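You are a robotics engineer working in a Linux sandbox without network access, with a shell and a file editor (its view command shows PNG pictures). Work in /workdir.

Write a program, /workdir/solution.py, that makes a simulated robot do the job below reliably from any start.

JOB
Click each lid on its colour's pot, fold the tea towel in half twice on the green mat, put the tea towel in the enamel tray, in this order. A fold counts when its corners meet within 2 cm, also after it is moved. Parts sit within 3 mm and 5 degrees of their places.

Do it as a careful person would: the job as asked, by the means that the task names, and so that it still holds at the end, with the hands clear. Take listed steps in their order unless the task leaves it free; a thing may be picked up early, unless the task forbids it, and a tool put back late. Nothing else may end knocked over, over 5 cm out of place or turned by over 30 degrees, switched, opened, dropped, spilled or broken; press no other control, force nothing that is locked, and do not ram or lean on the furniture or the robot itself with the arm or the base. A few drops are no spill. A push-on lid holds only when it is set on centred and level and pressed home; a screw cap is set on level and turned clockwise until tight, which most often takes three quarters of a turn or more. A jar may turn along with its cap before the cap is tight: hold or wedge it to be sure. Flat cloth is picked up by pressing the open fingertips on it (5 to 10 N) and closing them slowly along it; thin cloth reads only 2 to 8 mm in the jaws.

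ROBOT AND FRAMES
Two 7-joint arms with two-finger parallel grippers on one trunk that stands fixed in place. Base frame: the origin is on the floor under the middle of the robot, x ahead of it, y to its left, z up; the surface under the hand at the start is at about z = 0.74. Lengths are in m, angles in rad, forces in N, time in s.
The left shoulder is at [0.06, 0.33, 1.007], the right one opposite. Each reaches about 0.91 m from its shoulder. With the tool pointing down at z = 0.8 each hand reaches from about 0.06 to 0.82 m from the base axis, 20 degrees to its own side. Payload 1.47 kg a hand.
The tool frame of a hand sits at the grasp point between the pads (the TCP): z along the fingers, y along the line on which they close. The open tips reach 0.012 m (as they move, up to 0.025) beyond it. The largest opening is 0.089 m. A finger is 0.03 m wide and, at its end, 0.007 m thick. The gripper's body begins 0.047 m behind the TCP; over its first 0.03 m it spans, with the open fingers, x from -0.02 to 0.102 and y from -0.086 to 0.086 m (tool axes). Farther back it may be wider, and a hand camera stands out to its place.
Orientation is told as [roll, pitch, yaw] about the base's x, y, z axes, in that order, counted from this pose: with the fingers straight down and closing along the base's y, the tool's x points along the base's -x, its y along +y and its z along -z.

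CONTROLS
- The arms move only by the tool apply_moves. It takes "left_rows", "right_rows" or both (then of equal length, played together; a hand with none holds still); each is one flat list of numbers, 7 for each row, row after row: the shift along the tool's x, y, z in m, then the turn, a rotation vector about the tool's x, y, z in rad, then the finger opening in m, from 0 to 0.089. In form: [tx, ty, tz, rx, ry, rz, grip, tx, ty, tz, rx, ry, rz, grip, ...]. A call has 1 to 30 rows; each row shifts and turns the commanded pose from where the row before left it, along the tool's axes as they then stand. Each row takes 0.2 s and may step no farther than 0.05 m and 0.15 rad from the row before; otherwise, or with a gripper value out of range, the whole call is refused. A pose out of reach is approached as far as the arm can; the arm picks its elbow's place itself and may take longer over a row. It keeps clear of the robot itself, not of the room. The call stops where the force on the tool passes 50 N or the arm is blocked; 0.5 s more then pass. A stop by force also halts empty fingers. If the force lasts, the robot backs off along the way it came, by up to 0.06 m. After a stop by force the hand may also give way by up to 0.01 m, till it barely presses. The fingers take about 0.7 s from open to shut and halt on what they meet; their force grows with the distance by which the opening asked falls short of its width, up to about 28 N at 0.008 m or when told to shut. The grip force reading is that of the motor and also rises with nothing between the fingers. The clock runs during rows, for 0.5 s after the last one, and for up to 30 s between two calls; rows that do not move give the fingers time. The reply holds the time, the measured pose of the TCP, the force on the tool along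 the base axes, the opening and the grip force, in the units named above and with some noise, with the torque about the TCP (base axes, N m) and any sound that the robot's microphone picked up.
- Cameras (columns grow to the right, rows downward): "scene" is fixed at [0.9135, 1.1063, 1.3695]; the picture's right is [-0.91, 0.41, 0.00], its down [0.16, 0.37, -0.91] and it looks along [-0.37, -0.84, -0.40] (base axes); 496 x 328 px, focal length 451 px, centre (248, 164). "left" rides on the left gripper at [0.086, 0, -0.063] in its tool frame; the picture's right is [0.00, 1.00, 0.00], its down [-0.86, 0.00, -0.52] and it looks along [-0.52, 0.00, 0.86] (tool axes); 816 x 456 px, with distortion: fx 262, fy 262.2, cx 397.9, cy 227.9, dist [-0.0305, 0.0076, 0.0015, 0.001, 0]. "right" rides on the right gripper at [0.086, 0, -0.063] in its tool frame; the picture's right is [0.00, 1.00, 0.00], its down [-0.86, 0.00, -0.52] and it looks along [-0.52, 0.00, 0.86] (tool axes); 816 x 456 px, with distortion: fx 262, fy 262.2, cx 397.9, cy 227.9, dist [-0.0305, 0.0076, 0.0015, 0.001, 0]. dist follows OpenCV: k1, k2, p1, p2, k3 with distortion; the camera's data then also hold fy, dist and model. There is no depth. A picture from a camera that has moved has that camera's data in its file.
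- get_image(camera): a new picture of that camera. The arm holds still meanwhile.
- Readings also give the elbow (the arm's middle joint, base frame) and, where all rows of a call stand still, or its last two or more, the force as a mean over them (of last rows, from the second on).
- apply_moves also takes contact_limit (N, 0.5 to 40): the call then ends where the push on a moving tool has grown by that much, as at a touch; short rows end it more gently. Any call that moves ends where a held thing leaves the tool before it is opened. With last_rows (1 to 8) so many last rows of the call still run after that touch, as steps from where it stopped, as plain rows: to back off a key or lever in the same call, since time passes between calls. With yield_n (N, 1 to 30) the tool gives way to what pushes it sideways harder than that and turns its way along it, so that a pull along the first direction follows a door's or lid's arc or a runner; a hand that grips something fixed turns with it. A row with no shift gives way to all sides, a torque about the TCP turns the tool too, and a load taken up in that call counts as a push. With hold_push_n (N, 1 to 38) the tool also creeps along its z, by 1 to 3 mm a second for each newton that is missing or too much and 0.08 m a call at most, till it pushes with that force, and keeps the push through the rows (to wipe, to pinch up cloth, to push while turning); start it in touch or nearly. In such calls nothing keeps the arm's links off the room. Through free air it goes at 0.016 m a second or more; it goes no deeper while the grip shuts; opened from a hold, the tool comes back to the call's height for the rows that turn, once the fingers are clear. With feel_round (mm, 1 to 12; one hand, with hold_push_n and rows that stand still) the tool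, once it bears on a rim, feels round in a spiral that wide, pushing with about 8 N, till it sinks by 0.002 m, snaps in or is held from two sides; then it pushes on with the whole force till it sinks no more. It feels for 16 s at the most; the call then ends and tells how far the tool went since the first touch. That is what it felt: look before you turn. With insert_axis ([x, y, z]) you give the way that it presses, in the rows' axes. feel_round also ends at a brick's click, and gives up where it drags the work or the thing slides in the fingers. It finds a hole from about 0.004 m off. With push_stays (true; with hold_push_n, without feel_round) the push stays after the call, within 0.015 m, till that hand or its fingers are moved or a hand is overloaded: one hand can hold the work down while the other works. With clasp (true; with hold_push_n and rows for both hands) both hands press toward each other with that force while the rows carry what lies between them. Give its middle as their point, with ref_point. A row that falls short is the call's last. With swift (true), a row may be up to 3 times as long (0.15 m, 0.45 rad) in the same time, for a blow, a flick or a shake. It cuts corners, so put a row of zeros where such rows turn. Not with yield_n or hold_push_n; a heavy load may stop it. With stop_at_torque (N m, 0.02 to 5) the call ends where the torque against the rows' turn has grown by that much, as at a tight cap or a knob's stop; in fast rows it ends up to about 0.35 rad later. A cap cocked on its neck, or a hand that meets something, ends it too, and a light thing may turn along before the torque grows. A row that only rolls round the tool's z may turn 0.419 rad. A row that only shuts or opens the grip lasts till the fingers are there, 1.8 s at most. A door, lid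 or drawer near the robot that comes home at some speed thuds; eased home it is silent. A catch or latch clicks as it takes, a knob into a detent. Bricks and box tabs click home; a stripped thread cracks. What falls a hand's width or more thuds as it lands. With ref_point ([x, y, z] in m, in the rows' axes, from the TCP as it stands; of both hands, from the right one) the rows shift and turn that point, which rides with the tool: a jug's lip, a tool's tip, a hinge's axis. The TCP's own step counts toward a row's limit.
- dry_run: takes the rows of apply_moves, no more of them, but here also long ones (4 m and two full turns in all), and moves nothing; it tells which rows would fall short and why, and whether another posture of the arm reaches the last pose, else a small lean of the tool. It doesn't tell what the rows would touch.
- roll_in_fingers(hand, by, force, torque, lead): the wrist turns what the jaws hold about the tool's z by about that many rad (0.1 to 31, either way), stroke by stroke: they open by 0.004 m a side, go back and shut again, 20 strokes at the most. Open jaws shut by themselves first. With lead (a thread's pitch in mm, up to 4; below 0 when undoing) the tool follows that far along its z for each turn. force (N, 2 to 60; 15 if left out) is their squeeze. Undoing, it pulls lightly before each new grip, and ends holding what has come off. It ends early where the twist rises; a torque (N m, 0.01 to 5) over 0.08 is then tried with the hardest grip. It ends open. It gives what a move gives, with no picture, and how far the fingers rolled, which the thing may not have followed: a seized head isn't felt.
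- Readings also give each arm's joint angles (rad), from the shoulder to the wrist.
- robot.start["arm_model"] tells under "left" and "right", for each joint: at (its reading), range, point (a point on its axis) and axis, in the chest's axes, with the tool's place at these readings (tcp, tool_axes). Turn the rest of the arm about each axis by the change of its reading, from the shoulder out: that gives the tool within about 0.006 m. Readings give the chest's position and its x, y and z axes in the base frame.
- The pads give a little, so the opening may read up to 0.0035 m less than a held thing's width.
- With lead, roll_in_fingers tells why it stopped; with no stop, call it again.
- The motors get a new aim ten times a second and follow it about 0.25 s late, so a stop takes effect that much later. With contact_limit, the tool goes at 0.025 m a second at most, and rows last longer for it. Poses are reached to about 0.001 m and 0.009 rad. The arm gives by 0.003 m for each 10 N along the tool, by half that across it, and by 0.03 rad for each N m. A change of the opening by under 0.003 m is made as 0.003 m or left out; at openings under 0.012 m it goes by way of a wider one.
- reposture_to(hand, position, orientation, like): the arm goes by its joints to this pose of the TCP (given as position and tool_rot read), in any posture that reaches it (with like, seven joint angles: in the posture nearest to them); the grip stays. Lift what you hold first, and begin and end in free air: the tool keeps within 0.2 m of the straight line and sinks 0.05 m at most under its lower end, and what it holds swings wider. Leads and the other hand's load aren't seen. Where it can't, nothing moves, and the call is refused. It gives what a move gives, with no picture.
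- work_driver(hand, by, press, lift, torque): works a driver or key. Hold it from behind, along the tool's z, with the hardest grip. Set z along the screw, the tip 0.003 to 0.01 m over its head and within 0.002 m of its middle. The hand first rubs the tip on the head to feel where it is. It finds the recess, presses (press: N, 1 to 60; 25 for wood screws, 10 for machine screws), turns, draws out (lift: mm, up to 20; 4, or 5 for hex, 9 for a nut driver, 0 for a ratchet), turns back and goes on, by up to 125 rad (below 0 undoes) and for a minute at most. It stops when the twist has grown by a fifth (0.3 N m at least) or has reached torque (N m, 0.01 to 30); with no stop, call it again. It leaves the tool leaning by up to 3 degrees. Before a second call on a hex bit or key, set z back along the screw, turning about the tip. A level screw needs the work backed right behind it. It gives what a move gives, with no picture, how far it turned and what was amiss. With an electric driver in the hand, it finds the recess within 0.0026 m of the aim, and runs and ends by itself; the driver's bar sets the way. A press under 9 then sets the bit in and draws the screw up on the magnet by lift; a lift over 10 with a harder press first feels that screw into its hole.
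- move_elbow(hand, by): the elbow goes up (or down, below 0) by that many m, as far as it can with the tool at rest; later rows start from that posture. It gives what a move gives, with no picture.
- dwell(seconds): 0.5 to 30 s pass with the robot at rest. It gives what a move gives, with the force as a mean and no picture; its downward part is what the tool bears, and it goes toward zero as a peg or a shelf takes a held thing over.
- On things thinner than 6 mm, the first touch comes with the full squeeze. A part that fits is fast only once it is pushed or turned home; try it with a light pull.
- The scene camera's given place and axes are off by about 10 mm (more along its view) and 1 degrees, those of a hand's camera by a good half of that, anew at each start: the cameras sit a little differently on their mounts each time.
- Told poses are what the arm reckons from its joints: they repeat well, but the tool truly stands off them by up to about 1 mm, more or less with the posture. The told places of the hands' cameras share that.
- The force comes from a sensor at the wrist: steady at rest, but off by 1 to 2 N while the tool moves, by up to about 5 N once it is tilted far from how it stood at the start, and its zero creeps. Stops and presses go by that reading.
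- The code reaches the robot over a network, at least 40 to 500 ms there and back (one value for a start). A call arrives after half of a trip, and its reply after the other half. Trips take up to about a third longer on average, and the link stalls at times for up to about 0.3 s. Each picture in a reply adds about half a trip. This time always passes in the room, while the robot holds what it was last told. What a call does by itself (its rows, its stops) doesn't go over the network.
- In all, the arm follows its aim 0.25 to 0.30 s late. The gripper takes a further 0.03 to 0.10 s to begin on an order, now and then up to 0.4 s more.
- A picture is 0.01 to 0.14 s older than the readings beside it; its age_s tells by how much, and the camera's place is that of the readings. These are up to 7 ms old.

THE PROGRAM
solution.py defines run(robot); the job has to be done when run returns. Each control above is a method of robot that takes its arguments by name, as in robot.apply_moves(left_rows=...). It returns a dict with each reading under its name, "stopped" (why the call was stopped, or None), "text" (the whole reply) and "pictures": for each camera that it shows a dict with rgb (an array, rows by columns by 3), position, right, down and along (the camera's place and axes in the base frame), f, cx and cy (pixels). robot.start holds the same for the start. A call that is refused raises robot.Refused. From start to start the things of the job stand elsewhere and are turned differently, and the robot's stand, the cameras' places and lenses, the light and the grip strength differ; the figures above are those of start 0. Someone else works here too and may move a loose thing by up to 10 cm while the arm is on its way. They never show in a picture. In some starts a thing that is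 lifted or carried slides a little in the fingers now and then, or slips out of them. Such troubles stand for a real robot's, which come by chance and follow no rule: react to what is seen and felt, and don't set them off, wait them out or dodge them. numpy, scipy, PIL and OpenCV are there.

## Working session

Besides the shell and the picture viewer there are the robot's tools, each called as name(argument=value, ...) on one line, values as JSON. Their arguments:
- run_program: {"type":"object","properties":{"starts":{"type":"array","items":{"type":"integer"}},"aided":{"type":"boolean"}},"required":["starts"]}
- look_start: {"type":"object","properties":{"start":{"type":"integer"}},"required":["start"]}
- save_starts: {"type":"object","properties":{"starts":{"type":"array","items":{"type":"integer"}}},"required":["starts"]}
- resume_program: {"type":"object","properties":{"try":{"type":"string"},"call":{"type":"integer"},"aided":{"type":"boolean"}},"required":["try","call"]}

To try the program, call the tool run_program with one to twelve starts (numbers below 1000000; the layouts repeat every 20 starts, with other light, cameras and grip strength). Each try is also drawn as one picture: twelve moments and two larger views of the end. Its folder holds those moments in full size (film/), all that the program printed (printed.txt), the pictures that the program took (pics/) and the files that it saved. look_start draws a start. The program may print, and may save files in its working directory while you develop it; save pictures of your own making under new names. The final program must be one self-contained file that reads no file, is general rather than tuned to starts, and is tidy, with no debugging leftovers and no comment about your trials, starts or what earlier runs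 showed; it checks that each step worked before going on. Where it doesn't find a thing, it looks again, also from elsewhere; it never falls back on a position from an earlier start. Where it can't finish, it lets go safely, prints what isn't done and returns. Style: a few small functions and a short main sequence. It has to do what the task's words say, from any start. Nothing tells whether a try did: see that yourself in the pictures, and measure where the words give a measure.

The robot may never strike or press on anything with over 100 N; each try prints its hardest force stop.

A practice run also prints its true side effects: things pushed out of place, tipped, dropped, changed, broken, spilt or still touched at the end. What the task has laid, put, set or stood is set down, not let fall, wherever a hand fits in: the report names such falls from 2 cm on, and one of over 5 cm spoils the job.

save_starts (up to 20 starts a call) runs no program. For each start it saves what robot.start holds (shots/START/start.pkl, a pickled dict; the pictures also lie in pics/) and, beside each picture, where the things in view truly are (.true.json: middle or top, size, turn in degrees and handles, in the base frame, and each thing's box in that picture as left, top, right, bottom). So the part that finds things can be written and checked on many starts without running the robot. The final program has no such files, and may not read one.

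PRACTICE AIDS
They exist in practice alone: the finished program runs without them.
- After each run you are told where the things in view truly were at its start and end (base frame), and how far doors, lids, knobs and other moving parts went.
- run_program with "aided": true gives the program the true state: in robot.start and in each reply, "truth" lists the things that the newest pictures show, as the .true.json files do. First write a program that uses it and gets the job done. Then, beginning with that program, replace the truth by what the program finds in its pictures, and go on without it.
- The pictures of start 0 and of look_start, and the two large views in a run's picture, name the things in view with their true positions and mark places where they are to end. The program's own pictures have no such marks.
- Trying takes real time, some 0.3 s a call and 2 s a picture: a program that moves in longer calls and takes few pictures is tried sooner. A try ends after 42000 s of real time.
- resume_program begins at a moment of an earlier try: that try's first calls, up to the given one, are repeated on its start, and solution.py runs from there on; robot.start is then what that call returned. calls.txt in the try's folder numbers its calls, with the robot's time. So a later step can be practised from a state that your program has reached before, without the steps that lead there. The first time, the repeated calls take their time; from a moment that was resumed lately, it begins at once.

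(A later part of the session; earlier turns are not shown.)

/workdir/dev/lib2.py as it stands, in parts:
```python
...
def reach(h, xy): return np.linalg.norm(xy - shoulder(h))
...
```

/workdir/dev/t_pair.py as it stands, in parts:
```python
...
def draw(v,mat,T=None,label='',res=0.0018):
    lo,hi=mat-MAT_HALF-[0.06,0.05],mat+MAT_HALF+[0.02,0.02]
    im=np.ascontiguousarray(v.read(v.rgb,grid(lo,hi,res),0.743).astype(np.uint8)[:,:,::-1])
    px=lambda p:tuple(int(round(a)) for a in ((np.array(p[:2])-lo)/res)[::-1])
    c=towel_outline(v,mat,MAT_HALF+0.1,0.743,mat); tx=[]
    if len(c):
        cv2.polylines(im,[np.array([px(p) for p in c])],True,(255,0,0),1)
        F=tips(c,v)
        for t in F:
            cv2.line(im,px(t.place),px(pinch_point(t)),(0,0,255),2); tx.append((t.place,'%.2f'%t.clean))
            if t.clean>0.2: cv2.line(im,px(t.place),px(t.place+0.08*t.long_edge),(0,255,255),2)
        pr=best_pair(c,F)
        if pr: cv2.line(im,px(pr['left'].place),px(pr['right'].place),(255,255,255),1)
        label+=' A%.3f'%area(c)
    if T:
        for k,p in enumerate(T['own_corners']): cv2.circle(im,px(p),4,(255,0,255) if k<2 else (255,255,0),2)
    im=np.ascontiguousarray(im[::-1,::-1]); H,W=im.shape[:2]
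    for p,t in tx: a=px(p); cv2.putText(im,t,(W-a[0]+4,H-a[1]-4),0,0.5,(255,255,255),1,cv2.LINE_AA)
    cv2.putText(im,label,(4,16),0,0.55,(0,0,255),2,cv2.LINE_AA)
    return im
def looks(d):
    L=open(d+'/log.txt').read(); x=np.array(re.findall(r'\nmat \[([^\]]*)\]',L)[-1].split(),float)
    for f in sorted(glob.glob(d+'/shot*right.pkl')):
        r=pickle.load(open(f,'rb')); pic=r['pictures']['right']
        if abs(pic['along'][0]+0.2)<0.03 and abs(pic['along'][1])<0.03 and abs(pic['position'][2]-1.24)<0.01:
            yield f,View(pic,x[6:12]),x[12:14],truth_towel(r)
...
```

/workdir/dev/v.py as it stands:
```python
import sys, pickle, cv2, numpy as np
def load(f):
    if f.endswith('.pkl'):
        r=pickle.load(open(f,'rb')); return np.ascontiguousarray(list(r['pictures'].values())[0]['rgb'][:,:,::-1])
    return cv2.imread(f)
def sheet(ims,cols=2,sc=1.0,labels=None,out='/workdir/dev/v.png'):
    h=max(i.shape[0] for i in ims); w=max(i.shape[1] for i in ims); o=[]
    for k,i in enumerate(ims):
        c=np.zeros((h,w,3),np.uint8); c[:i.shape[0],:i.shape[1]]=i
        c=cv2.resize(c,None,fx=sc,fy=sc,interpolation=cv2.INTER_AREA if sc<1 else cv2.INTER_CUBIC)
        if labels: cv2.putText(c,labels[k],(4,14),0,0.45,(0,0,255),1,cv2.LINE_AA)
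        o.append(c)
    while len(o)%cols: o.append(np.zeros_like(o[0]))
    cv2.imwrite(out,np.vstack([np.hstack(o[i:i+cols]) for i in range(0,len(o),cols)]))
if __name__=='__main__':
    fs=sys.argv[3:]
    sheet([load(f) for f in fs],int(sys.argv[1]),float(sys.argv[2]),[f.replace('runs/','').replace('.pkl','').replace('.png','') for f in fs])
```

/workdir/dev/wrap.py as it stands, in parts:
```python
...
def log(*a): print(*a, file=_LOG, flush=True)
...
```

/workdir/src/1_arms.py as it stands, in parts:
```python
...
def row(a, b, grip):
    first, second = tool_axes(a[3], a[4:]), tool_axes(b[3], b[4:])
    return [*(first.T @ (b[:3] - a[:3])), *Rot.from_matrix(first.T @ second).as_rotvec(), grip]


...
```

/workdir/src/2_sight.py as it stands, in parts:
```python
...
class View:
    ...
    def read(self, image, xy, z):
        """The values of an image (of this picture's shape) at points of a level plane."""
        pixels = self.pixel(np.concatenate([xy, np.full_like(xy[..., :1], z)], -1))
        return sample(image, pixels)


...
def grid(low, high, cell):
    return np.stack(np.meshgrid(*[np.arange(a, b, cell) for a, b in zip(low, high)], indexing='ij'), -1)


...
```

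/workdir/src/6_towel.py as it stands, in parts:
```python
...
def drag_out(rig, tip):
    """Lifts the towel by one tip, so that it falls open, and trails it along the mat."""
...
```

run_program(starts=[0,1,9,14,17,7], aided=true)

```text
start 0: the program ran to its end; ended at 233 s after 101 calls; force stops 0; side effects: none; picture: runs/017_start0/film.png
truly, at the start (base frame, m): pot lid middle [0.307, 0.209, 0.757], turned -90.0 degrees; pot lid middle [0.296, 0.409, 0.757], turned -54.0 degrees; pot lid middle [0.307, 0.147, 0.757], turned -90.0 degrees; pot lid middle [0.307, 0.27, 0.757], turned -90.0 degrees; pot lid middle [0.307, 0.332, 0.757], turned -90.0 degrees; tea towel middle [0.379, -0.346, 0.761], its own corners [[0.412, -0.306, 0.741], [0.424, -0.482, 0.745], [0.39, -0.353, 0.796], [0.312, -0.227, 0.741]], 25% lying open; green mat top [0.5, -0.22, 0.74], turned 90.0 degrees; enamel tray top [0.55, 0.27, 0.753], turned -90.0 degrees; finger paint set middle [0.385, 0.27, 0.769], turned -90.0 degrees; finger paint board middle [0.475, 0.27, 0.744], turned -90.0 degrees; enamel tray middle [0.55, 0.27, 0.761], turned -90.0 degrees
truly, at the end (base frame, m): pot lid middle [0.307, 0.209, 0.757], turned -90.0 degrees; pot lid middle [0.296, 0.409, 0.757], turned -54.0 degrees; pot lid middle [0.307, 0.147, 0.757], turned -90.0 degrees; pot lid middle [0.307, 0.27, 0.757], turned -90.0 degrees; pot lid middle [0.307, 0.332, 0.757], turned -90.0 degrees; tea towel middle [0.55, 0.269, 0.758], its own corners [[0.495, 0.184, 0.763], [0.48, 0.159, 0.754], [0.48, 0.159, 0.76], [0.515, 0.173, 0.78]], 26% lying open; green mat top [0.5, -0.22, 0.74], turned 90.0 degrees; enamel tray top [0.55, 0.27, 0.753], turned -90.0 degrees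; finger paint set middle [0.385, 0.27, 0.769], turned -90.0 degrees; finger paint board middle [0.475, 0.27, 0.744], turned -90.0 degrees; enamel tray middle [0.55, 0.27, 0.761], turned -90.0 degrees; drying rack middle [0.58, 0.615, 0.754], turned -90.0 degrees

start 1: the program ran to its end; ended at 214 s after 90 calls; force stops 0; side effects: none; picture: runs/017_start1/film.png
truly, at the start (base frame, m): pot lid middle [0.407, 0.208, 0.757], turned -90.0 degrees; pot lid middle [0.39, 0.431, 0.754], turned 35.0 degrees; pot lid middle [0.364, 0.133, 0.754], turned 26.0 degrees; pot lid middle [0.407, 0.27, 0.757], turned -90.0 degrees; pot lid middle [0.407, 0.332, 0.757], turned -90.0 degrees; tea towel middle [0.472, -0.37, 0.763], its own corners [[0.468, -0.334, 0.741], [0.554, -0.488, 0.745], [0.518, -0.411, 0.796], [0.357, -0.278, 0.743]], 25% lying open; green mat top [0.6, -0.22, 0.74], turned 90.0 degrees; enamel tray top [0.65, 0.27, 0.753], turned -90.0 degrees; finger paint set middle [0.485, 0.27, 0.769], turned -90.0 degrees; finger paint board middle [0.575, 0.27, 0.744], turned -90.0 degrees; enamel tray middle [0.65, 0.27, 0.761], turned -90.0 degrees
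truly, at the end (base frame, m): pot lid middle [0.407, 0.208, 0.757], turned -90.0 degrees; pot lid middle [0.39, 0.431, 0.754], turned 35.0 degrees; pot lid middle [0.364, 0.133, 0.754], turned 26.0 degrees; pot lid middle [0.407, 0.27, 0.757], turned -90.0 degrees; pot lid middle [0.407, 0.332, 0.757], turned -90.0 degrees; tea towel middle [0.455, -0.199, 0.746], its own corners [[0.383, -0.023, 0.741], [0.404, -0.371, 0.758], [0.374, -0.362, 0.755], [0.391, -0.03, 0.757]], 42% lying open; green mat top [0.6, -0.22, 0.74], turned 90.0 degrees; enamel tray top [0.65, 0.27, 0.753], turned -90.0 degrees; finger paint set middle [0.485, 0.27, 0.769], turned -90.0 degrees; finger paint board middle [0.575, 0.27, 0.744], turned -90.0 degrees; enamel tray middle [0.65, 0.27, 0.761], turned -90.0 degrees

start 9: the program ran to its end; ended at 345 s after 143 calls; force stops 0; side effects: none; picture: runs/017_start9/film.png
truly, at the start (base frame, m): pot lid middle [0.407, 0.109, 0.757], turned -90.0 degrees; pot lid middle [0.407, 0.293, 0.757], turned -90.0 degrees; pot lid middle [0.382, 0.009, 0.754], turned -22.0 degrees; pot lid middle [0.407, 0.17, 0.757], turned -90.0 degrees; pot lid middle [0.407, 0.232, 0.757], turned -90.0 degrees; tea towel middle [0.476, -0.511, 0.762], its own corners [[0.499, -0.46, 0.741], [0.525, -0.644, 0.743], [0.503, -0.571, 0.791], [0.409, -0.383, 0.741]], 27% lying open; green mat top [0.6, -0.32, 0.74], turned 90.0 degrees; enamel tray top [0.65, 0.17, 0.753], turned -90.0 degrees; finger paint set middle [0.485, 0.17, 0.769], turned -90.0 degrees; finger paint board middle [0.575, 0.17, 0.744], turned -90.0 degrees; enamel tray middle [0.65, 0.17, 0.761], turned -90.0 degrees
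truly, at the end (base frame, m): pot lid middle [0.407, 0.109, 0.757], turned -90.0 degrees; pot lid middle [0.407, 0.293, 0.757], turned -90.0 degrees; pot lid middle [0.382, 0.009, 0.754], turned -22.0 degrees; pot lid middle [0.407, 0.17, 0.757], turned -90.0 degrees; pot lid middle [0.407, 0.232, 0.757], turned -90.0 degrees; tea towel middle [0.655, 0.179, 0.757], its own corners [[0.594, 0.068, 0.76], [0.586, 0.074, 0.755], [0.591, 0.07, 0.754], [0.577, 0.093, 0.763]], 27% lying open; green mat top [0.6, -0.32, 0.74], turned 90.0 degrees; enamel tray top [0.65, 0.17, 0.753], turned -90.0 degrees; finger paint set middle [0.485, 0.17, 0.769], turned -90.0 degrees; finger paint board middle [0.575, 0.17, 0.744], turned -90.0 degrees; enamel tray middle [0.65, 0.17, 0.761], turned -90.0 degrees; drying rack middle [0.68, 0.515, 0.754], turned -90.0 degrees

start 14: the program ran to its end; ended at 360 s after 135 calls; force stops 0; side effects: none; picture: runs/017_start14/film.png
truly, at the start (base frame, m): pot lid middle [0.557, 0.259, 0.757], turned -90.0 degrees; pot lid middle [0.554, 0.477, 0.757], turned 95.0 degrees; pot lid middle [0.557, 0.197, 0.757], turned -90.0 degrees; pot lid middle [0.557, 0.32, 0.757], turned -90.0 degrees; pot lid middle [0.557, 0.382, 0.757], turned -90.0 degrees; tea towel middle [0.632, -0.327, 0.759], its own corners [[0.641, -0.278, 0.741], [0.734, -0.42, 0.744], [0.678, -0.372, 0.801], [0.515, -0.228, 0.741]], 30% lying open; green mat top [0.75, -0.17, 0.74], turned 90.0 degrees; enamel tray top [0.8, 0.32, 0.753], turned -90.0 degrees; finger paint set middle [0.635, 0.32, 0.769], turned -90.0 degrees
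truly, at the end (base frame, m): pot lid middle [0.557, 0.259, 0.757], turned -90.0 degrees; pot lid middle [0.554, 0.477, 0.757], turned 95.0 degrees; pot lid middle [0.557, 0.197, 0.757], turned -90.0 degrees; pot lid middle [0.557, 0.32, 0.757], turned -90.0 degrees; pot lid middle [0.557, 0.382, 0.757], turned -90.0 degrees; tea towel middle [0.803, 0.331, 0.758], its own corners [[0.74, 0.217, 0.754], [0.747, 0.226, 0.767], [0.731, 0.228, 0.759], [0.739, 0.271, 0.754]], 26% lying open; green mat top [0.75, -0.17, 0.74], turned 90.0 degrees; enamel tray top [0.8, 0.32, 0.753], turned -90.0 degrees; finger paint set middle [0.635, 0.32, 0.769], turned -90.0 degrees; finger paint board middle [0.725, 0.32, 0.744], turned -90.0 degrees; enamel tray middle [0.8, 0.32, 0.761], turned -90.0 degrees; drying rack middle [0.83, 0.665, 0.754], turned -90.0 degrees

start 17: the program ran to its end; ended at 184 s after 76 calls; force stops 0; side effects: none; picture: runs/017_start17/film.png
truly, at the start (base frame, m): pot lid middle [0.257, 0.208, 0.757], turned -90.0 degrees; pot lid middle [0.261, 0.44, 0.754], turned -105.0 degrees; pot lid middle [0.247, 0.117, 0.757], turned 129.0 degrees; pot lid middle [0.257, 0.27, 0.757], turned -90.0 degrees; pot lid middle [0.257, 0.332, 0.757], turned -90.0 degrees; tea towel middle [0.331, -0.399, 0.759], its own corners [[0.323, -0.362, 0.741], [0.451, -0.472, 0.743], [0.372, -0.424, 0.793], [0.21, -0.346, 0.741]], 25% lying open; green mat top [0.45, -0.22, 0.74], turned 90.0 degrees; enamel tray top [0.5, 0.27, 0.753], turned -90.0 degrees; drying rack middle [0.53, 0.615, 0.754], turned -90.0 degrees; enamel tray middle [0.5, 0.27, 0.761], turned -90.0 degrees
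truly, at the end (base frame, m): pot lid middle [0.257, 0.209, 0.757], turned -90.0 degrees; pot lid middle [0.261, 0.44, 0.754], turned -105.0 degrees; pot lid middle [0.247, 0.117, 0.757], turned 129.0 degrees; pot lid middle [0.257, 0.27, 0.757], turned -90.0 degrees; pot lid middle [0.257, 0.332, 0.757], turned -90.0 degrees; tea towel middle [0.492, 0.283, 0.758], its own corners [[0.416, 0.193, 0.754], [0.401, 0.205, 0.754], [0.418, 0.157, 0.754], [0.417, 0.193, 0.756]], 27% lying open; green mat top [0.45, -0.22, 0.74], turned 90.0 degrees; enamel tray top [0.5, 0.27, 0.753], turned -90.0 degrees; finger paint set middle [0.335, 0.27, 0.769], turned -90.0 degrees; finger paint board middle [0.425, 0.27, 0.744], turned -90.0 degrees; enamel tray middle [0.5, 0.27, 0.761], turned -90.0 degrees; drying rack middle [0.53, 0.615, 0.754], turned -90.0 degrees

start 7: the program ran to its end; ended at 261 s after 108 calls; force stops 0; side effects: none; picture: runs/017_start7/film.png
truly, at the start (base frame, m): pot lid middle [0.457, 0.259, 0.757], turned -90.0 degrees; pot lid middle [0.457, 0.443, 0.757], turned -90.0 degrees; pot lid middle [0.426, 0.163, 0.753], turned -18.0 degrees; pot lid middle [0.457, 0.32, 0.757], turned -90.0 degrees; pot lid middle [0.457, 0.382, 0.757], turned -90.0 degrees; tea towel middle [0.53, -0.377, 0.761], its own corners [[0.554, -0.338, 0.741], [0.603, -0.498, 0.742], [0.552, -0.426, 0.784], [0.441, -0.274, 0.741]], 25% lying open; green mat top [0.65, -0.17, 0.74], turned 90.0 degrees; enamel tray top [0.7, 0.32, 0.753], turned -90.0 degrees; finger paint set middle [0.535, 0.32, 0.769], turned -90.0 degrees; finger paint board middle [0.625, 0.32, 0.744], turned -90.0 degrees; enamel tray middle [0.7, 0.32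, 0.761], turned -90.0 degrees
truly, at the end (base frame, m): pot lid middle [0.457, 0.259, 0.757], turned -90.0 degrees; pot lid middle [0.457, 0.443, 0.757], turned -90.0 degrees; pot lid middle [0.426, 0.163, 0.753], turned -18.0 degrees; pot lid middle [0.457, 0.32, 0.757], turned -90.0 degrees; pot lid middle [0.457, 0.382, 0.757], turned -90.0 degrees; tea towel middle [0.623, -0.163, 0.744], its own corners [[0.665, 0.095, 0.744], [0.475, -0.259, 0.761], [0.699, -0.403, 0.757], [0.518, -0.084, 0.741]], 56% lying open; green mat top [0.65, -0.17, 0.74], turned 90.0 degrees; enamel tray top [0.7, 0.32, 0.753], turned -90.0 degrees; enamel tray middle [0.7, 0.32, 0.761], turned -90.0 degrees; finger paint board middle [0.625, 0.32, 0.744], turned -90.0 degrees; finger paint set middle [0.535, 0.32, 0.769], turned -90.0 degrees
```

```bash
cd /workdir && python3 dev/t_pair.py 8 0.7 runs/017_start0 runs/017_start1 runs/017_start17 runs/017_start7 && cp dev/v.png dev/v1.png && python3 dev/t_pair.py 8 0.7 runs/017_start9 runs/017_start14 && cp dev/v.png dev/v2.png
cat > dev/sum.sh <<'EOF'
#!/bin/bash
for d in "$@"; do echo "== $d"; sed -n '/^> spread/,$p' $d/log.txt | grep -E "hold_push|out of reach|left the tool|blocked|^> (drag|lay|fold|carry)|^< (pinch_l)|open [01]|^[A-Z]" | sed -E 's/\[\[.*\]\] //; s/ t=[0-9.]+ real [0-9]+//; s/\{.hold_push_n.: [0-9]+\}//; s/out of reach.*/OOR/; s/ \[[-0-9. ,]+\] \[[-0-9. ,]+\] F\[[-0-9. ,]+\] gap//g; s/> drag_out.*/> drag/; s/stopped in row.*/STOP/; s/_right//' | cut -c1-170 | tr '\n' '|' | sed -E 's/\|  #[0-9]+ shot/\n shot/g; s/\|  #[0-9]+//g'; echo; done
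EOF
chmod +x dev/sum.sh; dev/sum.sh runs/017_start*
```

```text
== runs/017_start0
  #14 shot009 open 0.25 d [127, 142, 176, 158, 75, 278]|> drag r 0.0056 3.3  
 shot010 open 0.50 d [196, 263, 314, 236, 64, 498] l 0.0019 28.1 r 0.0029 26.6  |> lay_out 0.2830, 0.0100, 1
 shot011 open 0.53 d [210, 219, 358, 174, 175, 384] l 0.0019 27.7 r 0.0065 3.6  |> lay_out 0.2830, 0.0100, -1 r 0.0029 28.5  STOP
 shot012 open 0.26 d [198, 71, 141, 263, 78, 329]|> drag r 0.0024 27.3  
 shot013 open 0.43 d [264, 104, 152, 285, 196, 341] l 0.0103 24.9 r 0.0032 5.8  |> lay_out 0.2830, 0.0100, 1
 shot014 open 0.74 d [244, 136, 418, 386, 416, 461] l 0.0024 28.1 r 0.0024 27.7  |> lay_out 0.2830, 0.0100, -1
 shot015 open 0.96 d [276, 298, 409, 405, 517, 478]|FLAT 0.4364 [0.307, 0.313, 0.312, 0.316, 0.316, 0.314, 0.314, 0.314, 0.312, 0.314, 0.312, 0.312, 0.311, 0.312, 0.312, 0.31, 0.311, 0.31, 0.312, 0.309, 0.304]|> fold_first <(728, 2)> l 0.0024 27.8 r 0.0024 27.8  |> lay_out 0.1465, 0.0050, 1
 shot016 open 0.49 d [5, 25, 407, 425, 424, 408]|STRIP 0.44 [0.154, 0.159, 0.16, 0.158, 0.158, 0.158, 0.158, 0.158, 0.158, 0.158, 0.16, 0.158, 0.158, 0.156, 0.156, 0.156, 0.156, 0.157, 0.158, 0.156, 0.15]|> fold_second <(591, 2)> r 0.0036 28.3  |< pinch_layers True
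 shot017 open 0.25 d [36, 44, 42, 35, 11, 51]|PACKET 0.2284 [0.155, 0.155, 0.155, 0.158, 0.16, 0.16, 0.16, 0.159, 0.16, 0.16, 0.159, 0.16, 0.159, 0.158, 0.158, 0.158, 0.157, 0.157, 0.156, 0.156, 0.157]|> carry <(371, 2)>, [0.5508, 0.2701] l 0.0032 27.3  |< pinch_layers True
 shot018_left open 0.26 d [28, 6, 30, 42, 29, 45]|
== runs/017_start1
  #14 shot009 open 0.25 d [124, 99, 176, 215, 107, 287]|> drag r 0.0029 27.7  
 shot010 open 0.44 d [120, 228, 402, 316, 212, 469] l 0.0021 27.9 r 0.0068 4.4  |> lay_out 0.2830, 0.0100, 1
 shot011 open 0.57 d [312, 179, 347, 344, 172, 486] l 0.0025 28.3 r 0.0044 17.1  |> lay_out 0.2830, 0.0100, 1
 shot012 open 0.57 d [298, 207, 382, 375, 182, 478] l 0.0021 28.0 r 0.0036 27.9  |> lay_out 0.2830, 0.0100, 1
 shot013 open 0.78 d [229, 207, 372, 424, 476, 426] l 0.0025 27.8 r 0.0021 25.3  |> lay_out 0.2830, 0.0100, -1
 shot014 open 0.97 d [294, 284, 414, 418, 520, 493]|FLAT 0.4368 [0.304, 0.299, 0.312, 0.312, 0.312, 0.314, 0.314, 0.315, 0.315, 0.314, 0.314, 0.316, 0.316, 0.318, 0.317, 0.318, 0.318, 0.316, 0.314, 0.305, 0.312]|> fold_first <(763, 2)> l 0.0025 28.2 r 0.0025 28.1  |> lay_out 0.1465, 0.0050, 1
 shot015 open 0.52 d [17, 23, 418, 424, 431, 411]|STRIP 0.44 [0.16, 0.16, 0.16, 0.16, 0.158, 0.158, 0.159, 0.16, 0.16, 0.16, 0.162, 0.161, 0.161, 0.162, 0.16, 0.16, 0.159, 0.158, 0.156, 0.157, 0.154]|> fold_second <(598, 2)> r 0.0084 9.0   r 0.0072 7.0   r 0.0065 8.1   r 0.0065 5.9   r 0.0047 18.3  |< pinch_layers False|
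== runs/017_start14
  #14 shot009 open 0.30 d [135, 93, 169, 225, 117, 291]|> drag r 0.0035 27.1  
 shot010 open 0.44 d [245, 201, 361, 309, 162, 479] l 0.0061 3.0 r 0.0115 26.5  |> lay_out 0.2830, 0.0100, 1
 shot011 open 0.54 d [300, 248, 411, 379, 179, 480] l 0.0019 26.7 r 0.0077 7.2  |> lay_out 0.2830, 0.0100, 1
 shot012 open 0.81 d [176, 232, 420, 415, 492, 433] l 0.0067 4.9 r 0.0048 3.4  |> lay_out 0.2830, 0.0100, 1
 shot013 open 0.84 d [186, 300, 430, 380, 515, 411] l 0.0000 20.3 r 0.0024 26.5   l 0.0016 26.8  |> lay_out 0.2830, 0.0100, -1
 shot014 open 0.22 d [73, 80, 132, 140, 201, 91]|> drag r 0.0024 26.4  
 shot015 open 0.52 d [181, 209, 361, 380, 481, 208] l 0.0088 19.5 r 0.0064 3.8  |> lay_out 0.2830, 0.0100, 1
 shot016 open 0.50 d [219, 248, 403, 371, 494, 198] l 0.0035 26.9 r 0.0029 27.0  |> lay_out 0.2830, 0.0100, 1
 shot017 open 0.78 d [211, 205, 400, 425, 476, 446] l 0.0048 3.9 r 0.0056 3.2  |> lay_out 0.2830, 0.0100, -1
 shot018 open 0.98 d [289, 290, 420, 406, 520, 487]|FLAT 0.436 [0.303, 0.3, 0.312, 0.311, 0.313, 0.314, 0.313, 0.314, 0.312, 0.313, 0.314, 0.314, 0.314, 0.312, 0.315, 0.316, 0.316, 0.314, 0.314, 0.291, 0.298]|> fold_first <(738, 2)> l 0.0024 26.5 r 0.0048 3.3  |> lay_out 0.1465, 0.0050, 1
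 shot019 open 0.51 d [29, 12, 422, 410, 432, 400]|STRIP 0.4416 [0.16, 0.158, 0.158, 0.158, 0.158, 0.16, 0.16, 0.158, 0.158, 0.158, 0.16, 0.16, 0.16, 0.16, 0.159, 0.158, 0.158, 0.158, 0.158, 0.157, 0.15]|> fold_second <(597, 2)> r 0.0080 6.1  |< pinch_layers True
 shot020 open 0.26 d [67, 19, 12, 76, 9, 67]|PACKET 0.2306 [0.155, 0.158, 0.159, 0.162, 0.166, 0.166, 0.164, 0.163, 0.162, 0.162, 0.162, 0.16, 0.16, 0.16, 0.16, 0.16, 0.16, 0.16, 0.161, 0.16, 0.159]|> carry <(377, 2)>, [0.8003, 0.3196] l 0.0035 27.1  |< pinch_layers True
 shot021_left open 0.26 d [54, 18, 17, 44, 15, 47]|
== runs/017_start17
  #14 shot009 open 0.25 d [114, 105, 168, 187, 94, 271]|> drag r 0.0032 27.6  
 shot010 open 0.51 d [138, 123, 421, 370, 299, 487] l 0.0048 3.8 r 0.0060 3.3  |> lay_out 0.2830, 0.0100, -1
 shot011 open 0.82 d [309, 170, 427, 435, 498, 478] l 0.0019 27.6 r 0.0024 28.0  |> lay_out 0.2830, 0.0100, -1
 shot012 open 1.00 d [307, 305, 416, 434, 530, 516]|FLAT 0.4317 [0.308, 0.323, 0.314, 0.314, 0.314, 0.312, 0.312, 0.312, 0.314, 0.314, 0.314, 0.314, 0.314, 0.314, 0.314, 0.318, 0.314, 0.313, 0.314, 0.316, 0.312]|> fold_first <(750, 2)> l 0.0024 27.6 r 0.0024 28.0  |> lay_out 0.1465, 0.0050, 1
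 shot013 open 0.51 d [4, 11, 426, 435, 437, 424]|STRIP 0.438 [0.154, 0.158, 0.156, 0.156, 0.156, 0.156, 0.156, 0.156, 0.158, 0.159, 0.16, 0.16, 0.158, 0.158, 0.158, 0.158, 0.158, 0.158, 0.158, 0.16, 0.158]|> fold_second <(593, 2)> r 0.0112 28.2   r 0.0048 5.7  |< pinch_layers True
 shot014 open 0.27 d [10, 33, 10, 36, 42, 9]|PACKET 0.2402 [0.148, 0.153, 0.156, 0.157, 0.159, 0.158, 0.159, 0.159, 0.159, 0.158, 0.156, 0.157, 0.158, 0.158, 0.157, 0.157, 0.155, 0.154, 0.155, 0.154, 0.154]|> carry <(385, 2)>, [0.4982, 0.2733] l 0.0084 22.0  |< pinch_layers True
 shot015_left open 0.27 d [2, 50, 19, 36, 36, 20]|
== runs/017_start7
  #14 shot009 open 0.25 d [129, 97, 167, 193, 97, 276]|> drag r 0.0056 3.5  
 shot010 open 0.38 d [73, 141, 423, 368, 302, 482] l 0.0067 4.3 r 0.0053 14.4  |> lay_out 0.2830, 0.0100, 1
 shot011 open 0.41 d [108, 220, 411, 359, 274, 452]|> drag r 0.0020 21.4   r 0.0000 17.3  STOP
 shot012 open 0.17 d [107, 132, 21, 43, 132, 100]|> drag r 0.0081 4.7   r 0.0000 17.7  STOP
 shot013 open 0.18 d [113, 155, 21, 64, 154, 106]|> drag r 0.0000 17.9   r 0.0056 13.2  
 shot014 open 0.43 d [155, 224, 281, 339, 486, 126] l 0.0025 22.2 r 0.0064 4.2  |> lay_out 0.2830, 0.0100, 1
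 shot015 open 0.56 d [255, 261, 399, 401, 508, 185] l 0.0028 22.4 r 0.0036 9.2  |> lay_out 0.2830, 0.0100, -1
 shot016 open 0.47 d [278, 231, 295, 402, 507, 189] l 0.0025 21.4 r 0.0028 21.9  |> lay_out 0.2830, 0.0100, 1
 shot017 open 0.41 d [207, 261, 221, 391, 481, 194]|> drag r 0.0031 22.6  
 shot018 open 0.44 d [205, 165, 336, 350, 501, 209] l 0.0064 3.3 r 0.0081 20.1  |> lay_out 0.2830, 0.0100, 1|UNFINISHED the towel could not be spread out|
== runs/017_start9
  #14 shot009 open 0.27 d [118, 90, 185, 216, 121, 285]|> drag r 0.0067 21.5  
 shot010 open 0.32 d [160, 86, 297, 233, 382, 154] l 0.0019 27.4 r 0.0051 3.9  |> lay_out 0.2830, 0.0100, 1
 shot011 open 0.57 d [182, 278, 318, 424, 433, 199] l 0.0000 13.1 r 0.0024 28.1   l 0.0072 5.5  |> lay_out 0.2830, 0.0100, 1
 shot012 open 0.40 d [184, 216, 238, 397, 452, 232]|> drag r 0.0029 12.1  
 shot013 open 0.37 d [207, 132, 242, 368, 196, 445] l 0.0051 3.6 r 0.0067 5.5  |> lay_out 0.2830, 0.0100, 1
 shot014 open 0.55 d [192, 73, 433, 382, 379, 452] l 0.0024 28.1 r 0.0000 21.2   r 0.0051 3.1  |> lay_out 0.2830, 0.0100, -1 l 0.0024 28.0 r 0.0000 21.5  STOP
 shot015 open 0.54 d [200, 206, 234, 368, 352, 362] l 0.0064 4.0 r 0.0061 5.3  |> lay_out 0.2830, 0.0100, 1
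 shot016 open 0.71 d [217, 147, 425, 381, 434, 446] l 0.0024 27.8 r 0.0019 27.7  |> lay_out 0.2830, 0.0100, 1
 shot017 open 0.85 d [246, 233, 415, 430, 493, 478] l 0.0000 19.9 r 0.0024 27.5   l 0.0024 26.5  |> lay_out 0.2830, 0.0100, -1
 shot018 open 0.98 d [305, 290, 424, 413, 519, 507]|FLAT 0.4373 [0.309, 0.303, 0.317, 0.315, 0.315, 0.314, 0.313, 0.311, 0.309, 0.309, 0.311, 0.309, 0.308, 0.307, 0.311, 0.312, 0.314, 0.314, 0.313, 0.3, 0.305]|> fold_first <(743, 2)> l 0.0024 28.2 r 0.0024 27.8  |> lay_out 0.1465, 0.0050, 1
 shot019 open 0.52 d [10, 3, 429, 421, 430, 420]|STRIP 0.4395 [0.157, 0.16, 0.159, 0.158, 0.16, 0.157, 0.158, 0.158, 0.158, 0.158, 0.158, 0.158, 0.158, 0.158, 0.158, 0.158, 0.157, 0.156, 0.156, 0.158, 0.16]|> fold_second <(592, 2)> r 0.0040 28.1  |< pinch_layers True
 shot020 open 0.25 d [13, 27, 9, 39, 36, 15]|PACKET 0.2263 [0.157, 0.156, 0.158, 0.158, 0.157, 0.157, 0.156, 0.158, 0.158, 0.158, 0.158, 0.158, 0.157, 0.158, 0.158, 0.158, 0.158, 0.158, 0.158, 0.159, 0.158]|> carry <(377, 2)>, [0.6492, 0.1701] l 0.0115 27.3   l 0.0091 28.5  |< pinch_layers True
 shot021_left open 0.27 d [30, 6, 11, 28, 7, 22]|
```

View /workdir/dev/v1.png

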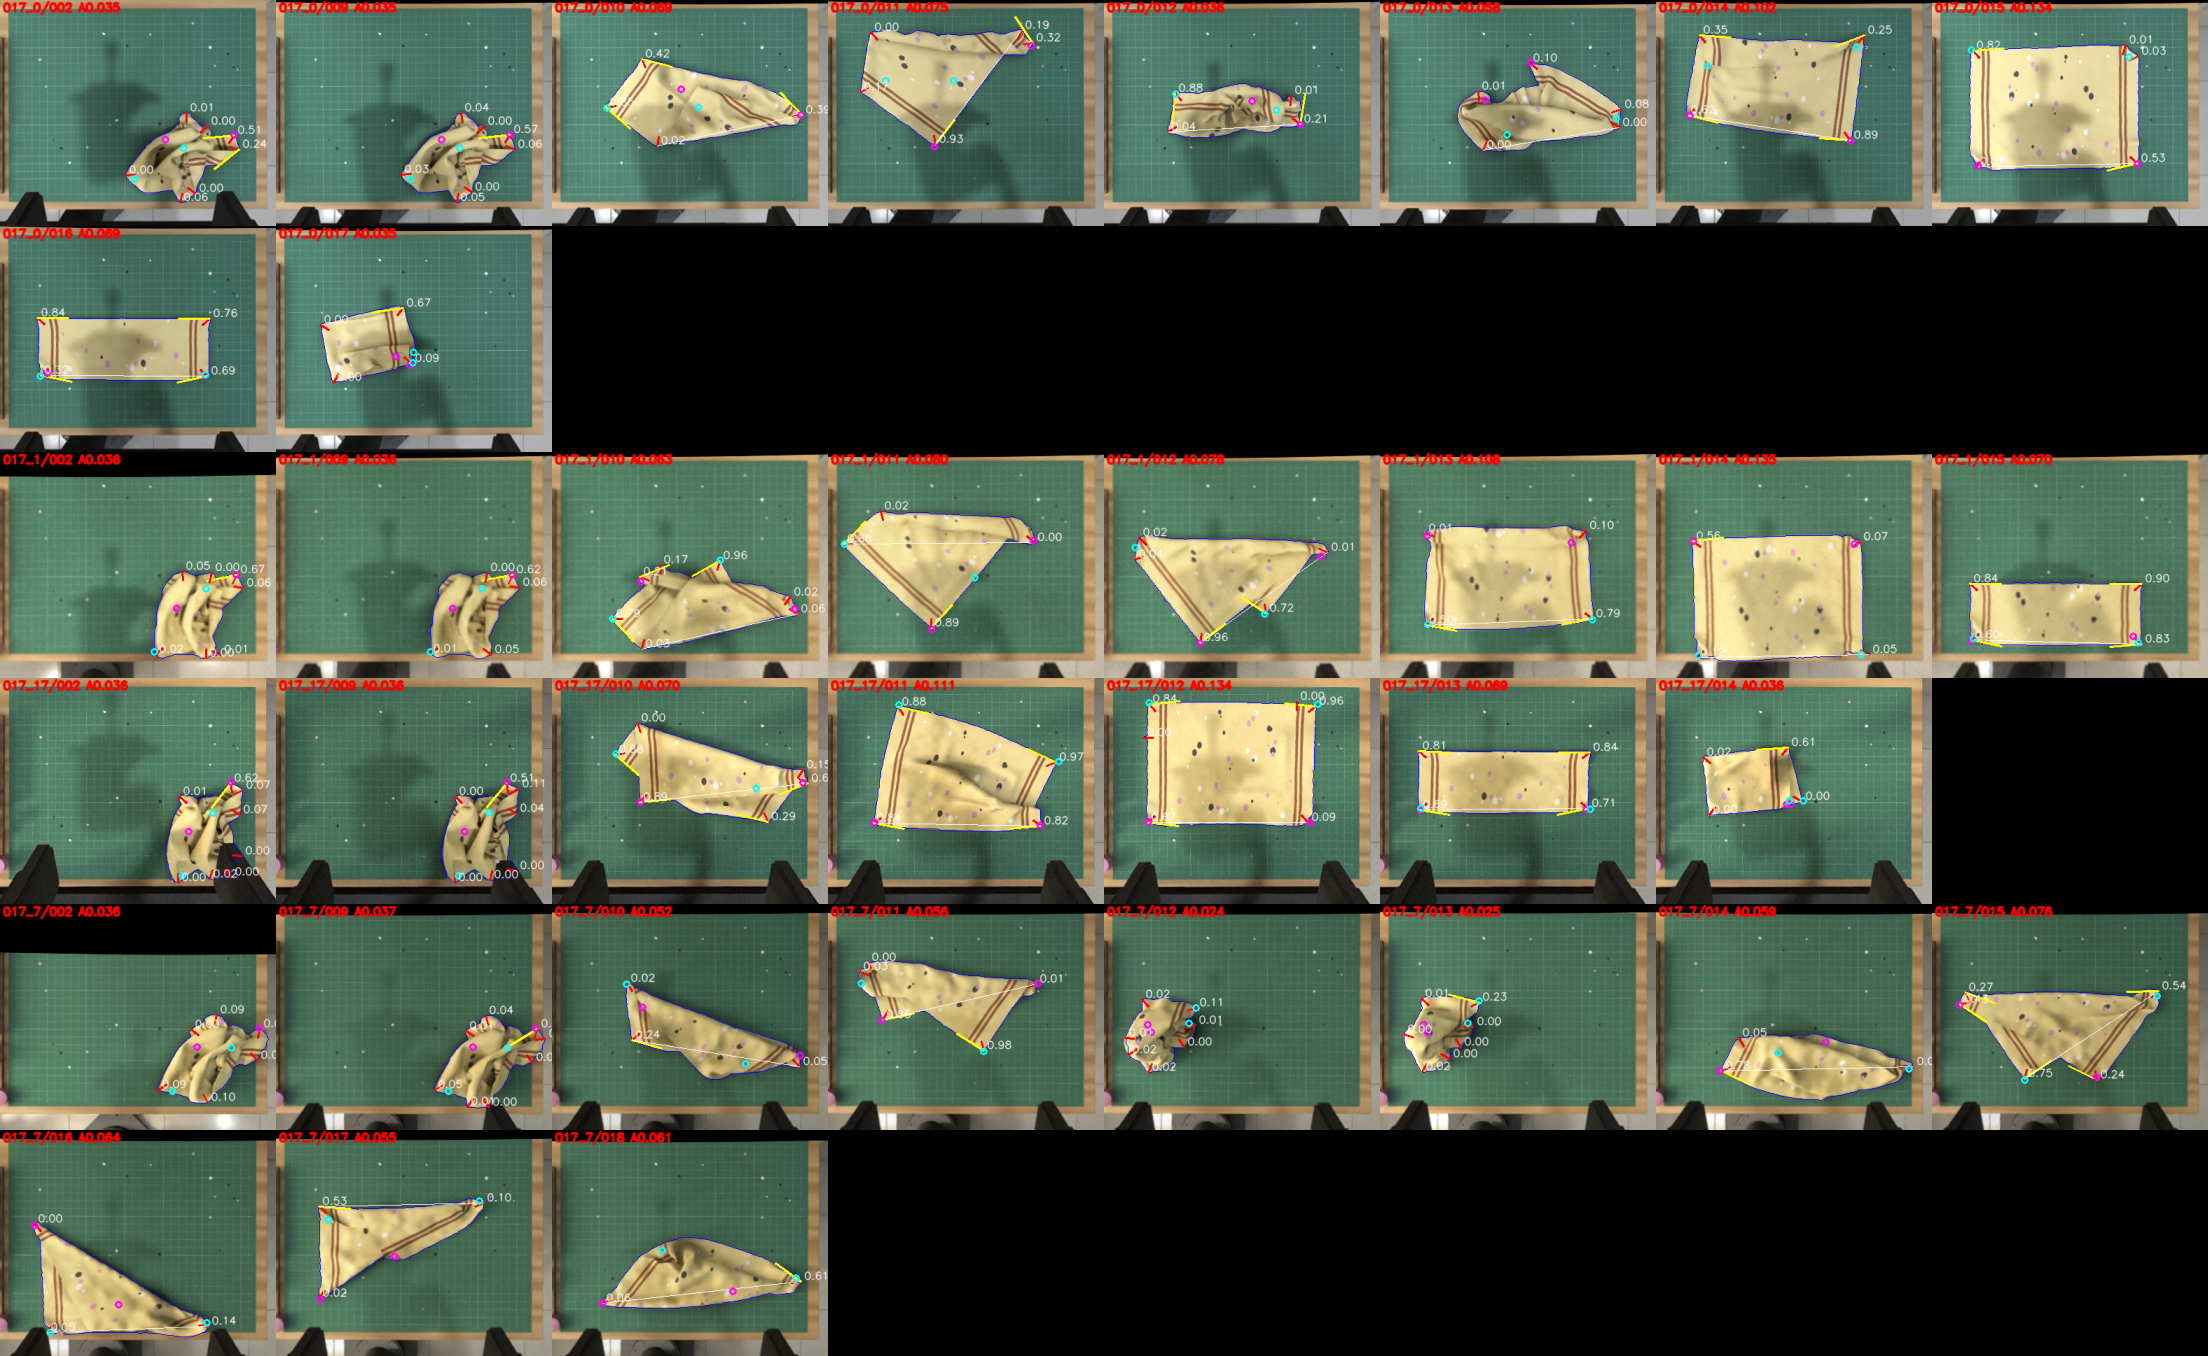

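View /workdir/dev/v2.png

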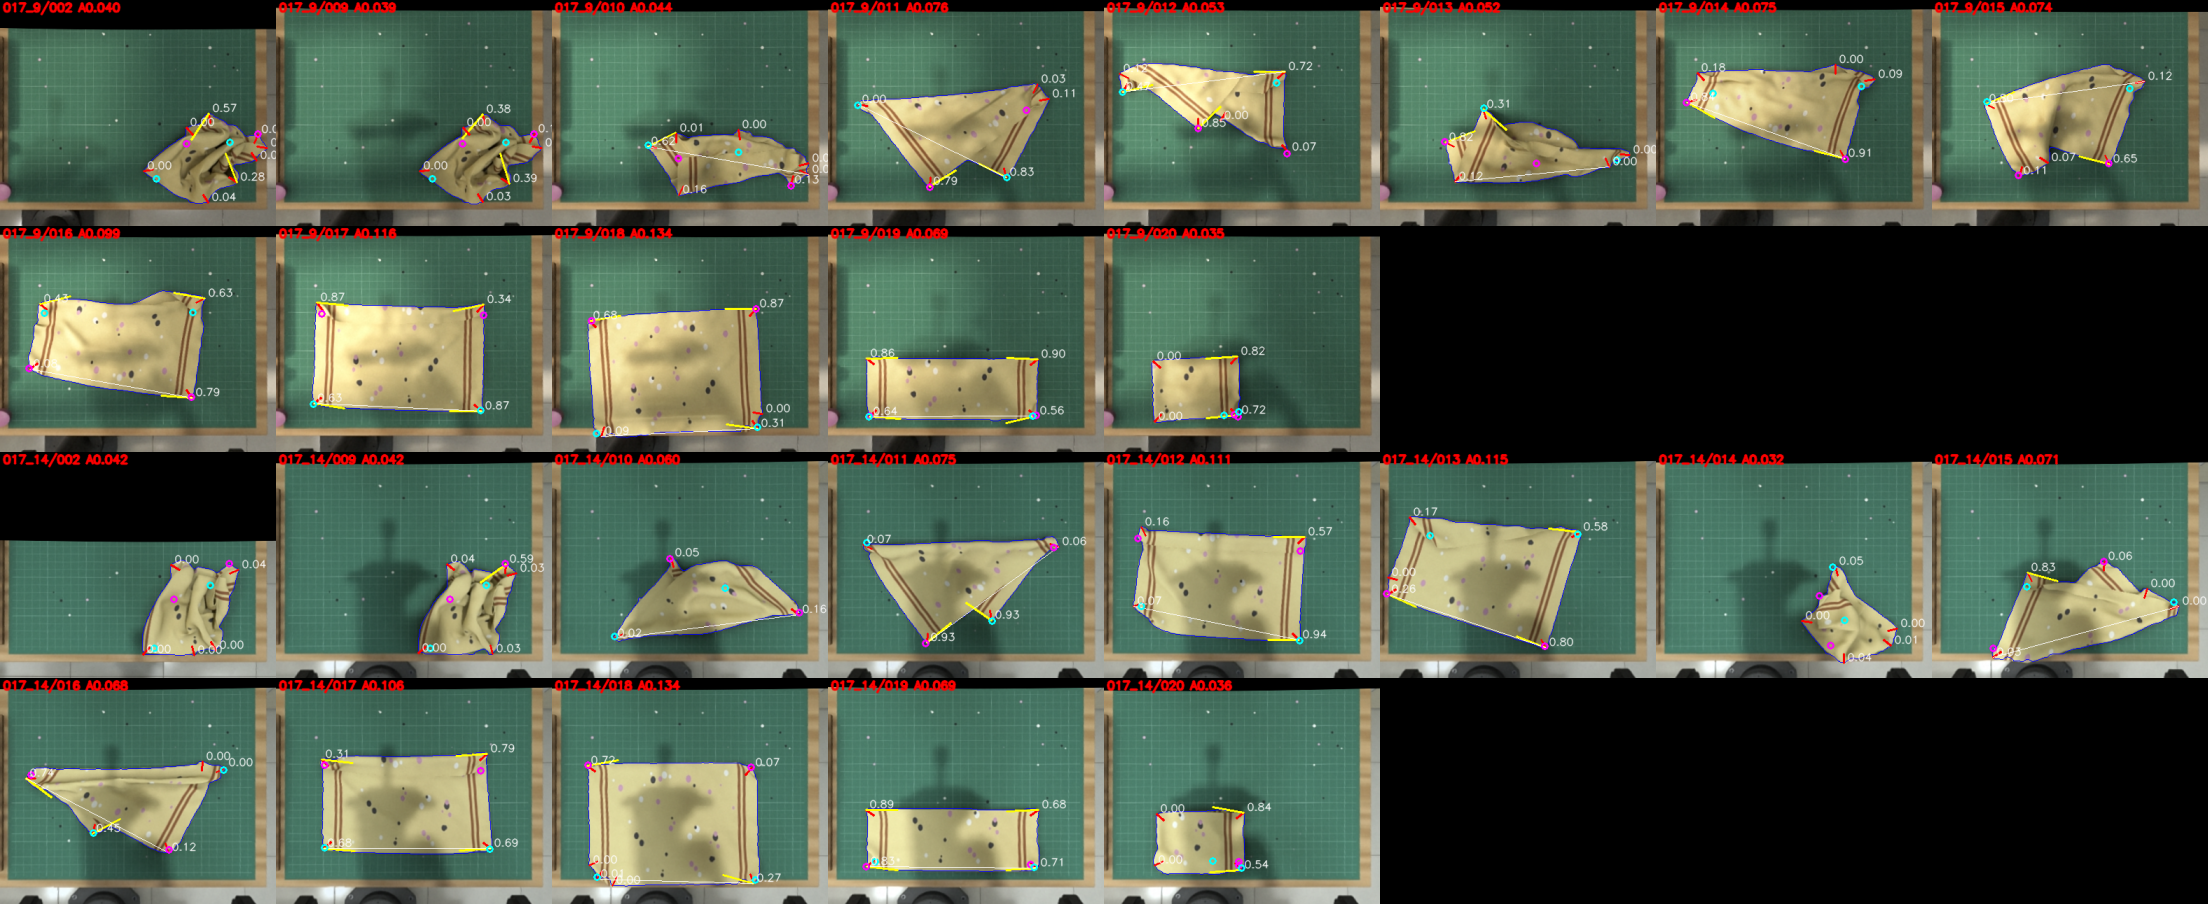

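```bash
cd /workdir && for s in 0:15 1:14 17:12 9:18 14:18; do d=${s%:*}; n=${s#*:}; grep -E "shot0($n|$((n+1))|$((n+2))|$((n+3)))_" runs/017_start$d/log.txt | cut -c1-200; echo; done
cat > dev/t_zoom.py <<'EOF'
import sys; sys.path.insert(0,'dev')
from t_pair import *
ims=[]
for spec in sys.argv[1:]:
    d,n=spec.split(':')
    for f,v,mat,T in looks('runs/'+d):
        if int(re.findall(r'shot(\d+)',f)[0])!=int(n): continue
        C=np.array(T['own_corners']); done=[]
        for p in C:
            if any(norm(p[:2]-q)<0.08 for q in done): continue
            m=C[norm(C[:,:2]-p[:2],axis=1)<0.08,:2].mean(0); done.append(m)
            res=0.0005; lo=m-0.06; im=np.ascontiguousarray(v.read(v.rgb,grid(lo,lo+0.12-1e-6,res),0.743).astype(np.uint8)[:,:,::-1])
            px=lambda p:tuple(int(round(a)) for a in ((np.array(p[:2])-lo)/res)[::-1])
            tx=[]
            for k,q in enumerate(C):
                g=v.place[:2]+(q[:2]-v.place[:2])*(v.place[2]-0.743)/(v.place[2]-q[2])
                cv2.circle(im,px(g),4,(255,0,255) if k<2 else (255,255,0),1); tx.append((px(g),'%d:%d'%(k,(q[2]-0.74)*1000)))
            im=np.ascontiguousarray(im[::-1,::-1]); cv2.putText(im,spec[4:],(4,16),0,0.5,(0,0,255),1,cv2.LINE_AA)
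            for (a,b),t in tx: cv2.putText(im,t,(240-a+6,240-b+4),0,0.42,(255,0,0),1,cv2.LINE_AA)
            ims.append(im)
    if spec.endswith('+'): pass
sheet(ims,7,1.0)
EOF
python3 dev/t_zoom.py 017_start0:{15,16,17} 017_start17:{12,13,14} 017_start9:{18,19,20} 017_start14:{18,19,20} 017_start1:{14,15}
```

```text
  #71 shot015_right [[0.349, -0.409, 0.742], [0.345, 0.0, 0.76], [0.642, 0.018, 0.741], [0.625, -0.387, 0.741]] open 0.96 d [276, 298, 409, 405, 517, 478]
  #81 shot016_right [[0.387, -0.408, 0.764], [0.393, -0.001, 0.764], [0.386, 0.016, 0.746], [0.389, -0.409, 0.759]] open 0.49 d [5, 25, 407, 425, 424, 408]
  #91 shot017_right [[0.414, -0.225, 0.75], [0.435, -0.189, 0.741], [0.419, -0.231, 0.741], [0.447, -0.234, 0.763]] open 0.25 d [36, 44, 42, 35, 11, 51]
  #101 shot018_left [[0.495, 0.184, 0.763], [0.48, 0.159, 0.754], [0.48, 0.159, 0.76], [0.515, 0.173, 0.78]] open 0.26 d [28, 6, 30, 42, 29, 45]

  #63 shot014_right [[0.641, 0.023, 0.751], [0.634, -0.391, 0.741], [0.35, -0.408, 0.75], [0.347, 0.01, 0.754]] open 0.97 d [294, 284, 414, 418, 520, 493]
  #73 shot015_right [[0.384, 0.02, 0.741], [0.397, -0.398, 0.753], [0.38, -0.411, 0.762], [0.391, 0.013, 0.755]] open 0.52 d [17, 23, 418, 424, 431, 411]

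  #43 shot012_right [[0.348, 0.009, 0.748], [0.347, -0.407, 0.741], [0.652, -0.426, 0.742], [0.655, 0.008, 0.741]] open 1.00 d [307, 305, 416, 434, 530, 516]
  #53 shot013_right [[0.38, 0.02, 0.745], [0.38, -0.406, 0.742], [0.381, -0.417, 0.741], [0.383, 0.018, 0.743]] open 0.51 d [4, 11, 426, 435, 437, 424]
  #66 shot014_right [[0.393, -0.213, 0.741], [0.393, -0.223, 0.742], [0.402, -0.255, 0.741], [0.402, -0.219, 0.741]] open 0.27 d [10, 33, 10, 36, 42, 9]
  #76 shot015_left [[0.416, 0.193, 0.754], [0.401, 0.205, 0.754], [0.418, 0.157, 0.754], [0.417, 0.193, 0.756]] open 0.27 d [2, 50, 19, 36, 36, 20]

  #110 shot018_right [[0.657, -0.504, 0.746], [0.626, -0.081, 0.758], [0.336, -0.095, 0.741], [0.352, -0.508, 0.741]] open 0.98 d [305, 290, 424, 413, 519, 507]
  #120 shot019_right [[0.382, -0.516, 0.741], [0.381, -0.087, 0.743], [0.379, -0.086, 0.745], [0.381, -0.507, 0.747]] open 0.52 d [10, 3, 429, 421, 430, 420]
  #130 shot020_right [[0.38, -0.324, 0.742], [0.384, -0.315, 0.741], [0.382, -0.288, 0.741], [0.391, -0.326, 0.749]] open 0.25 d [13, 27, 9, 39, 36, 15]
  #143 shot021_left [[0.594, 0.068, 0.76], [0.586, 0.074, 0.755], [0.591, 0.07, 0.754], [0.577, 0.093, 0.763]] open 0.27 d [30, 6, 11, 28, 7, 22]

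  #105 shot018_right [[0.796, 0.077, 0.751], [0.792, -0.343, 0.741], [0.502, -0.353, 0.741], [0.508, 0.053, 0.75]] open 0.98 d [289, 290, 420, 406, 520, 487]
  #115 shot019_right [[0.535, 0.071, 0.745], [0.541, -0.351, 0.758], [0.534, -0.361, 0.755], [0.548, 0.049, 0.759]] open 0.51 d [29, 12, 422, 410, 432, 400]
  #125 shot020_right [[0.539, -0.177, 0.741], [0.549, -0.177, 0.748], [0.532, -0.184, 0.741], [0.55, -0.11, 0.741]] open 0.26 d [67, 19, 12, 76, 9, 67]
  #135 shot021_left [[0.74, 0.217, 0.754], [0.747, 0.226, 0.767], [0.731, 0.228, 0.759], [0.739, 0.271, 0.754]] open 0.26 d [54, 18, 17, 44, 15, 47]
```

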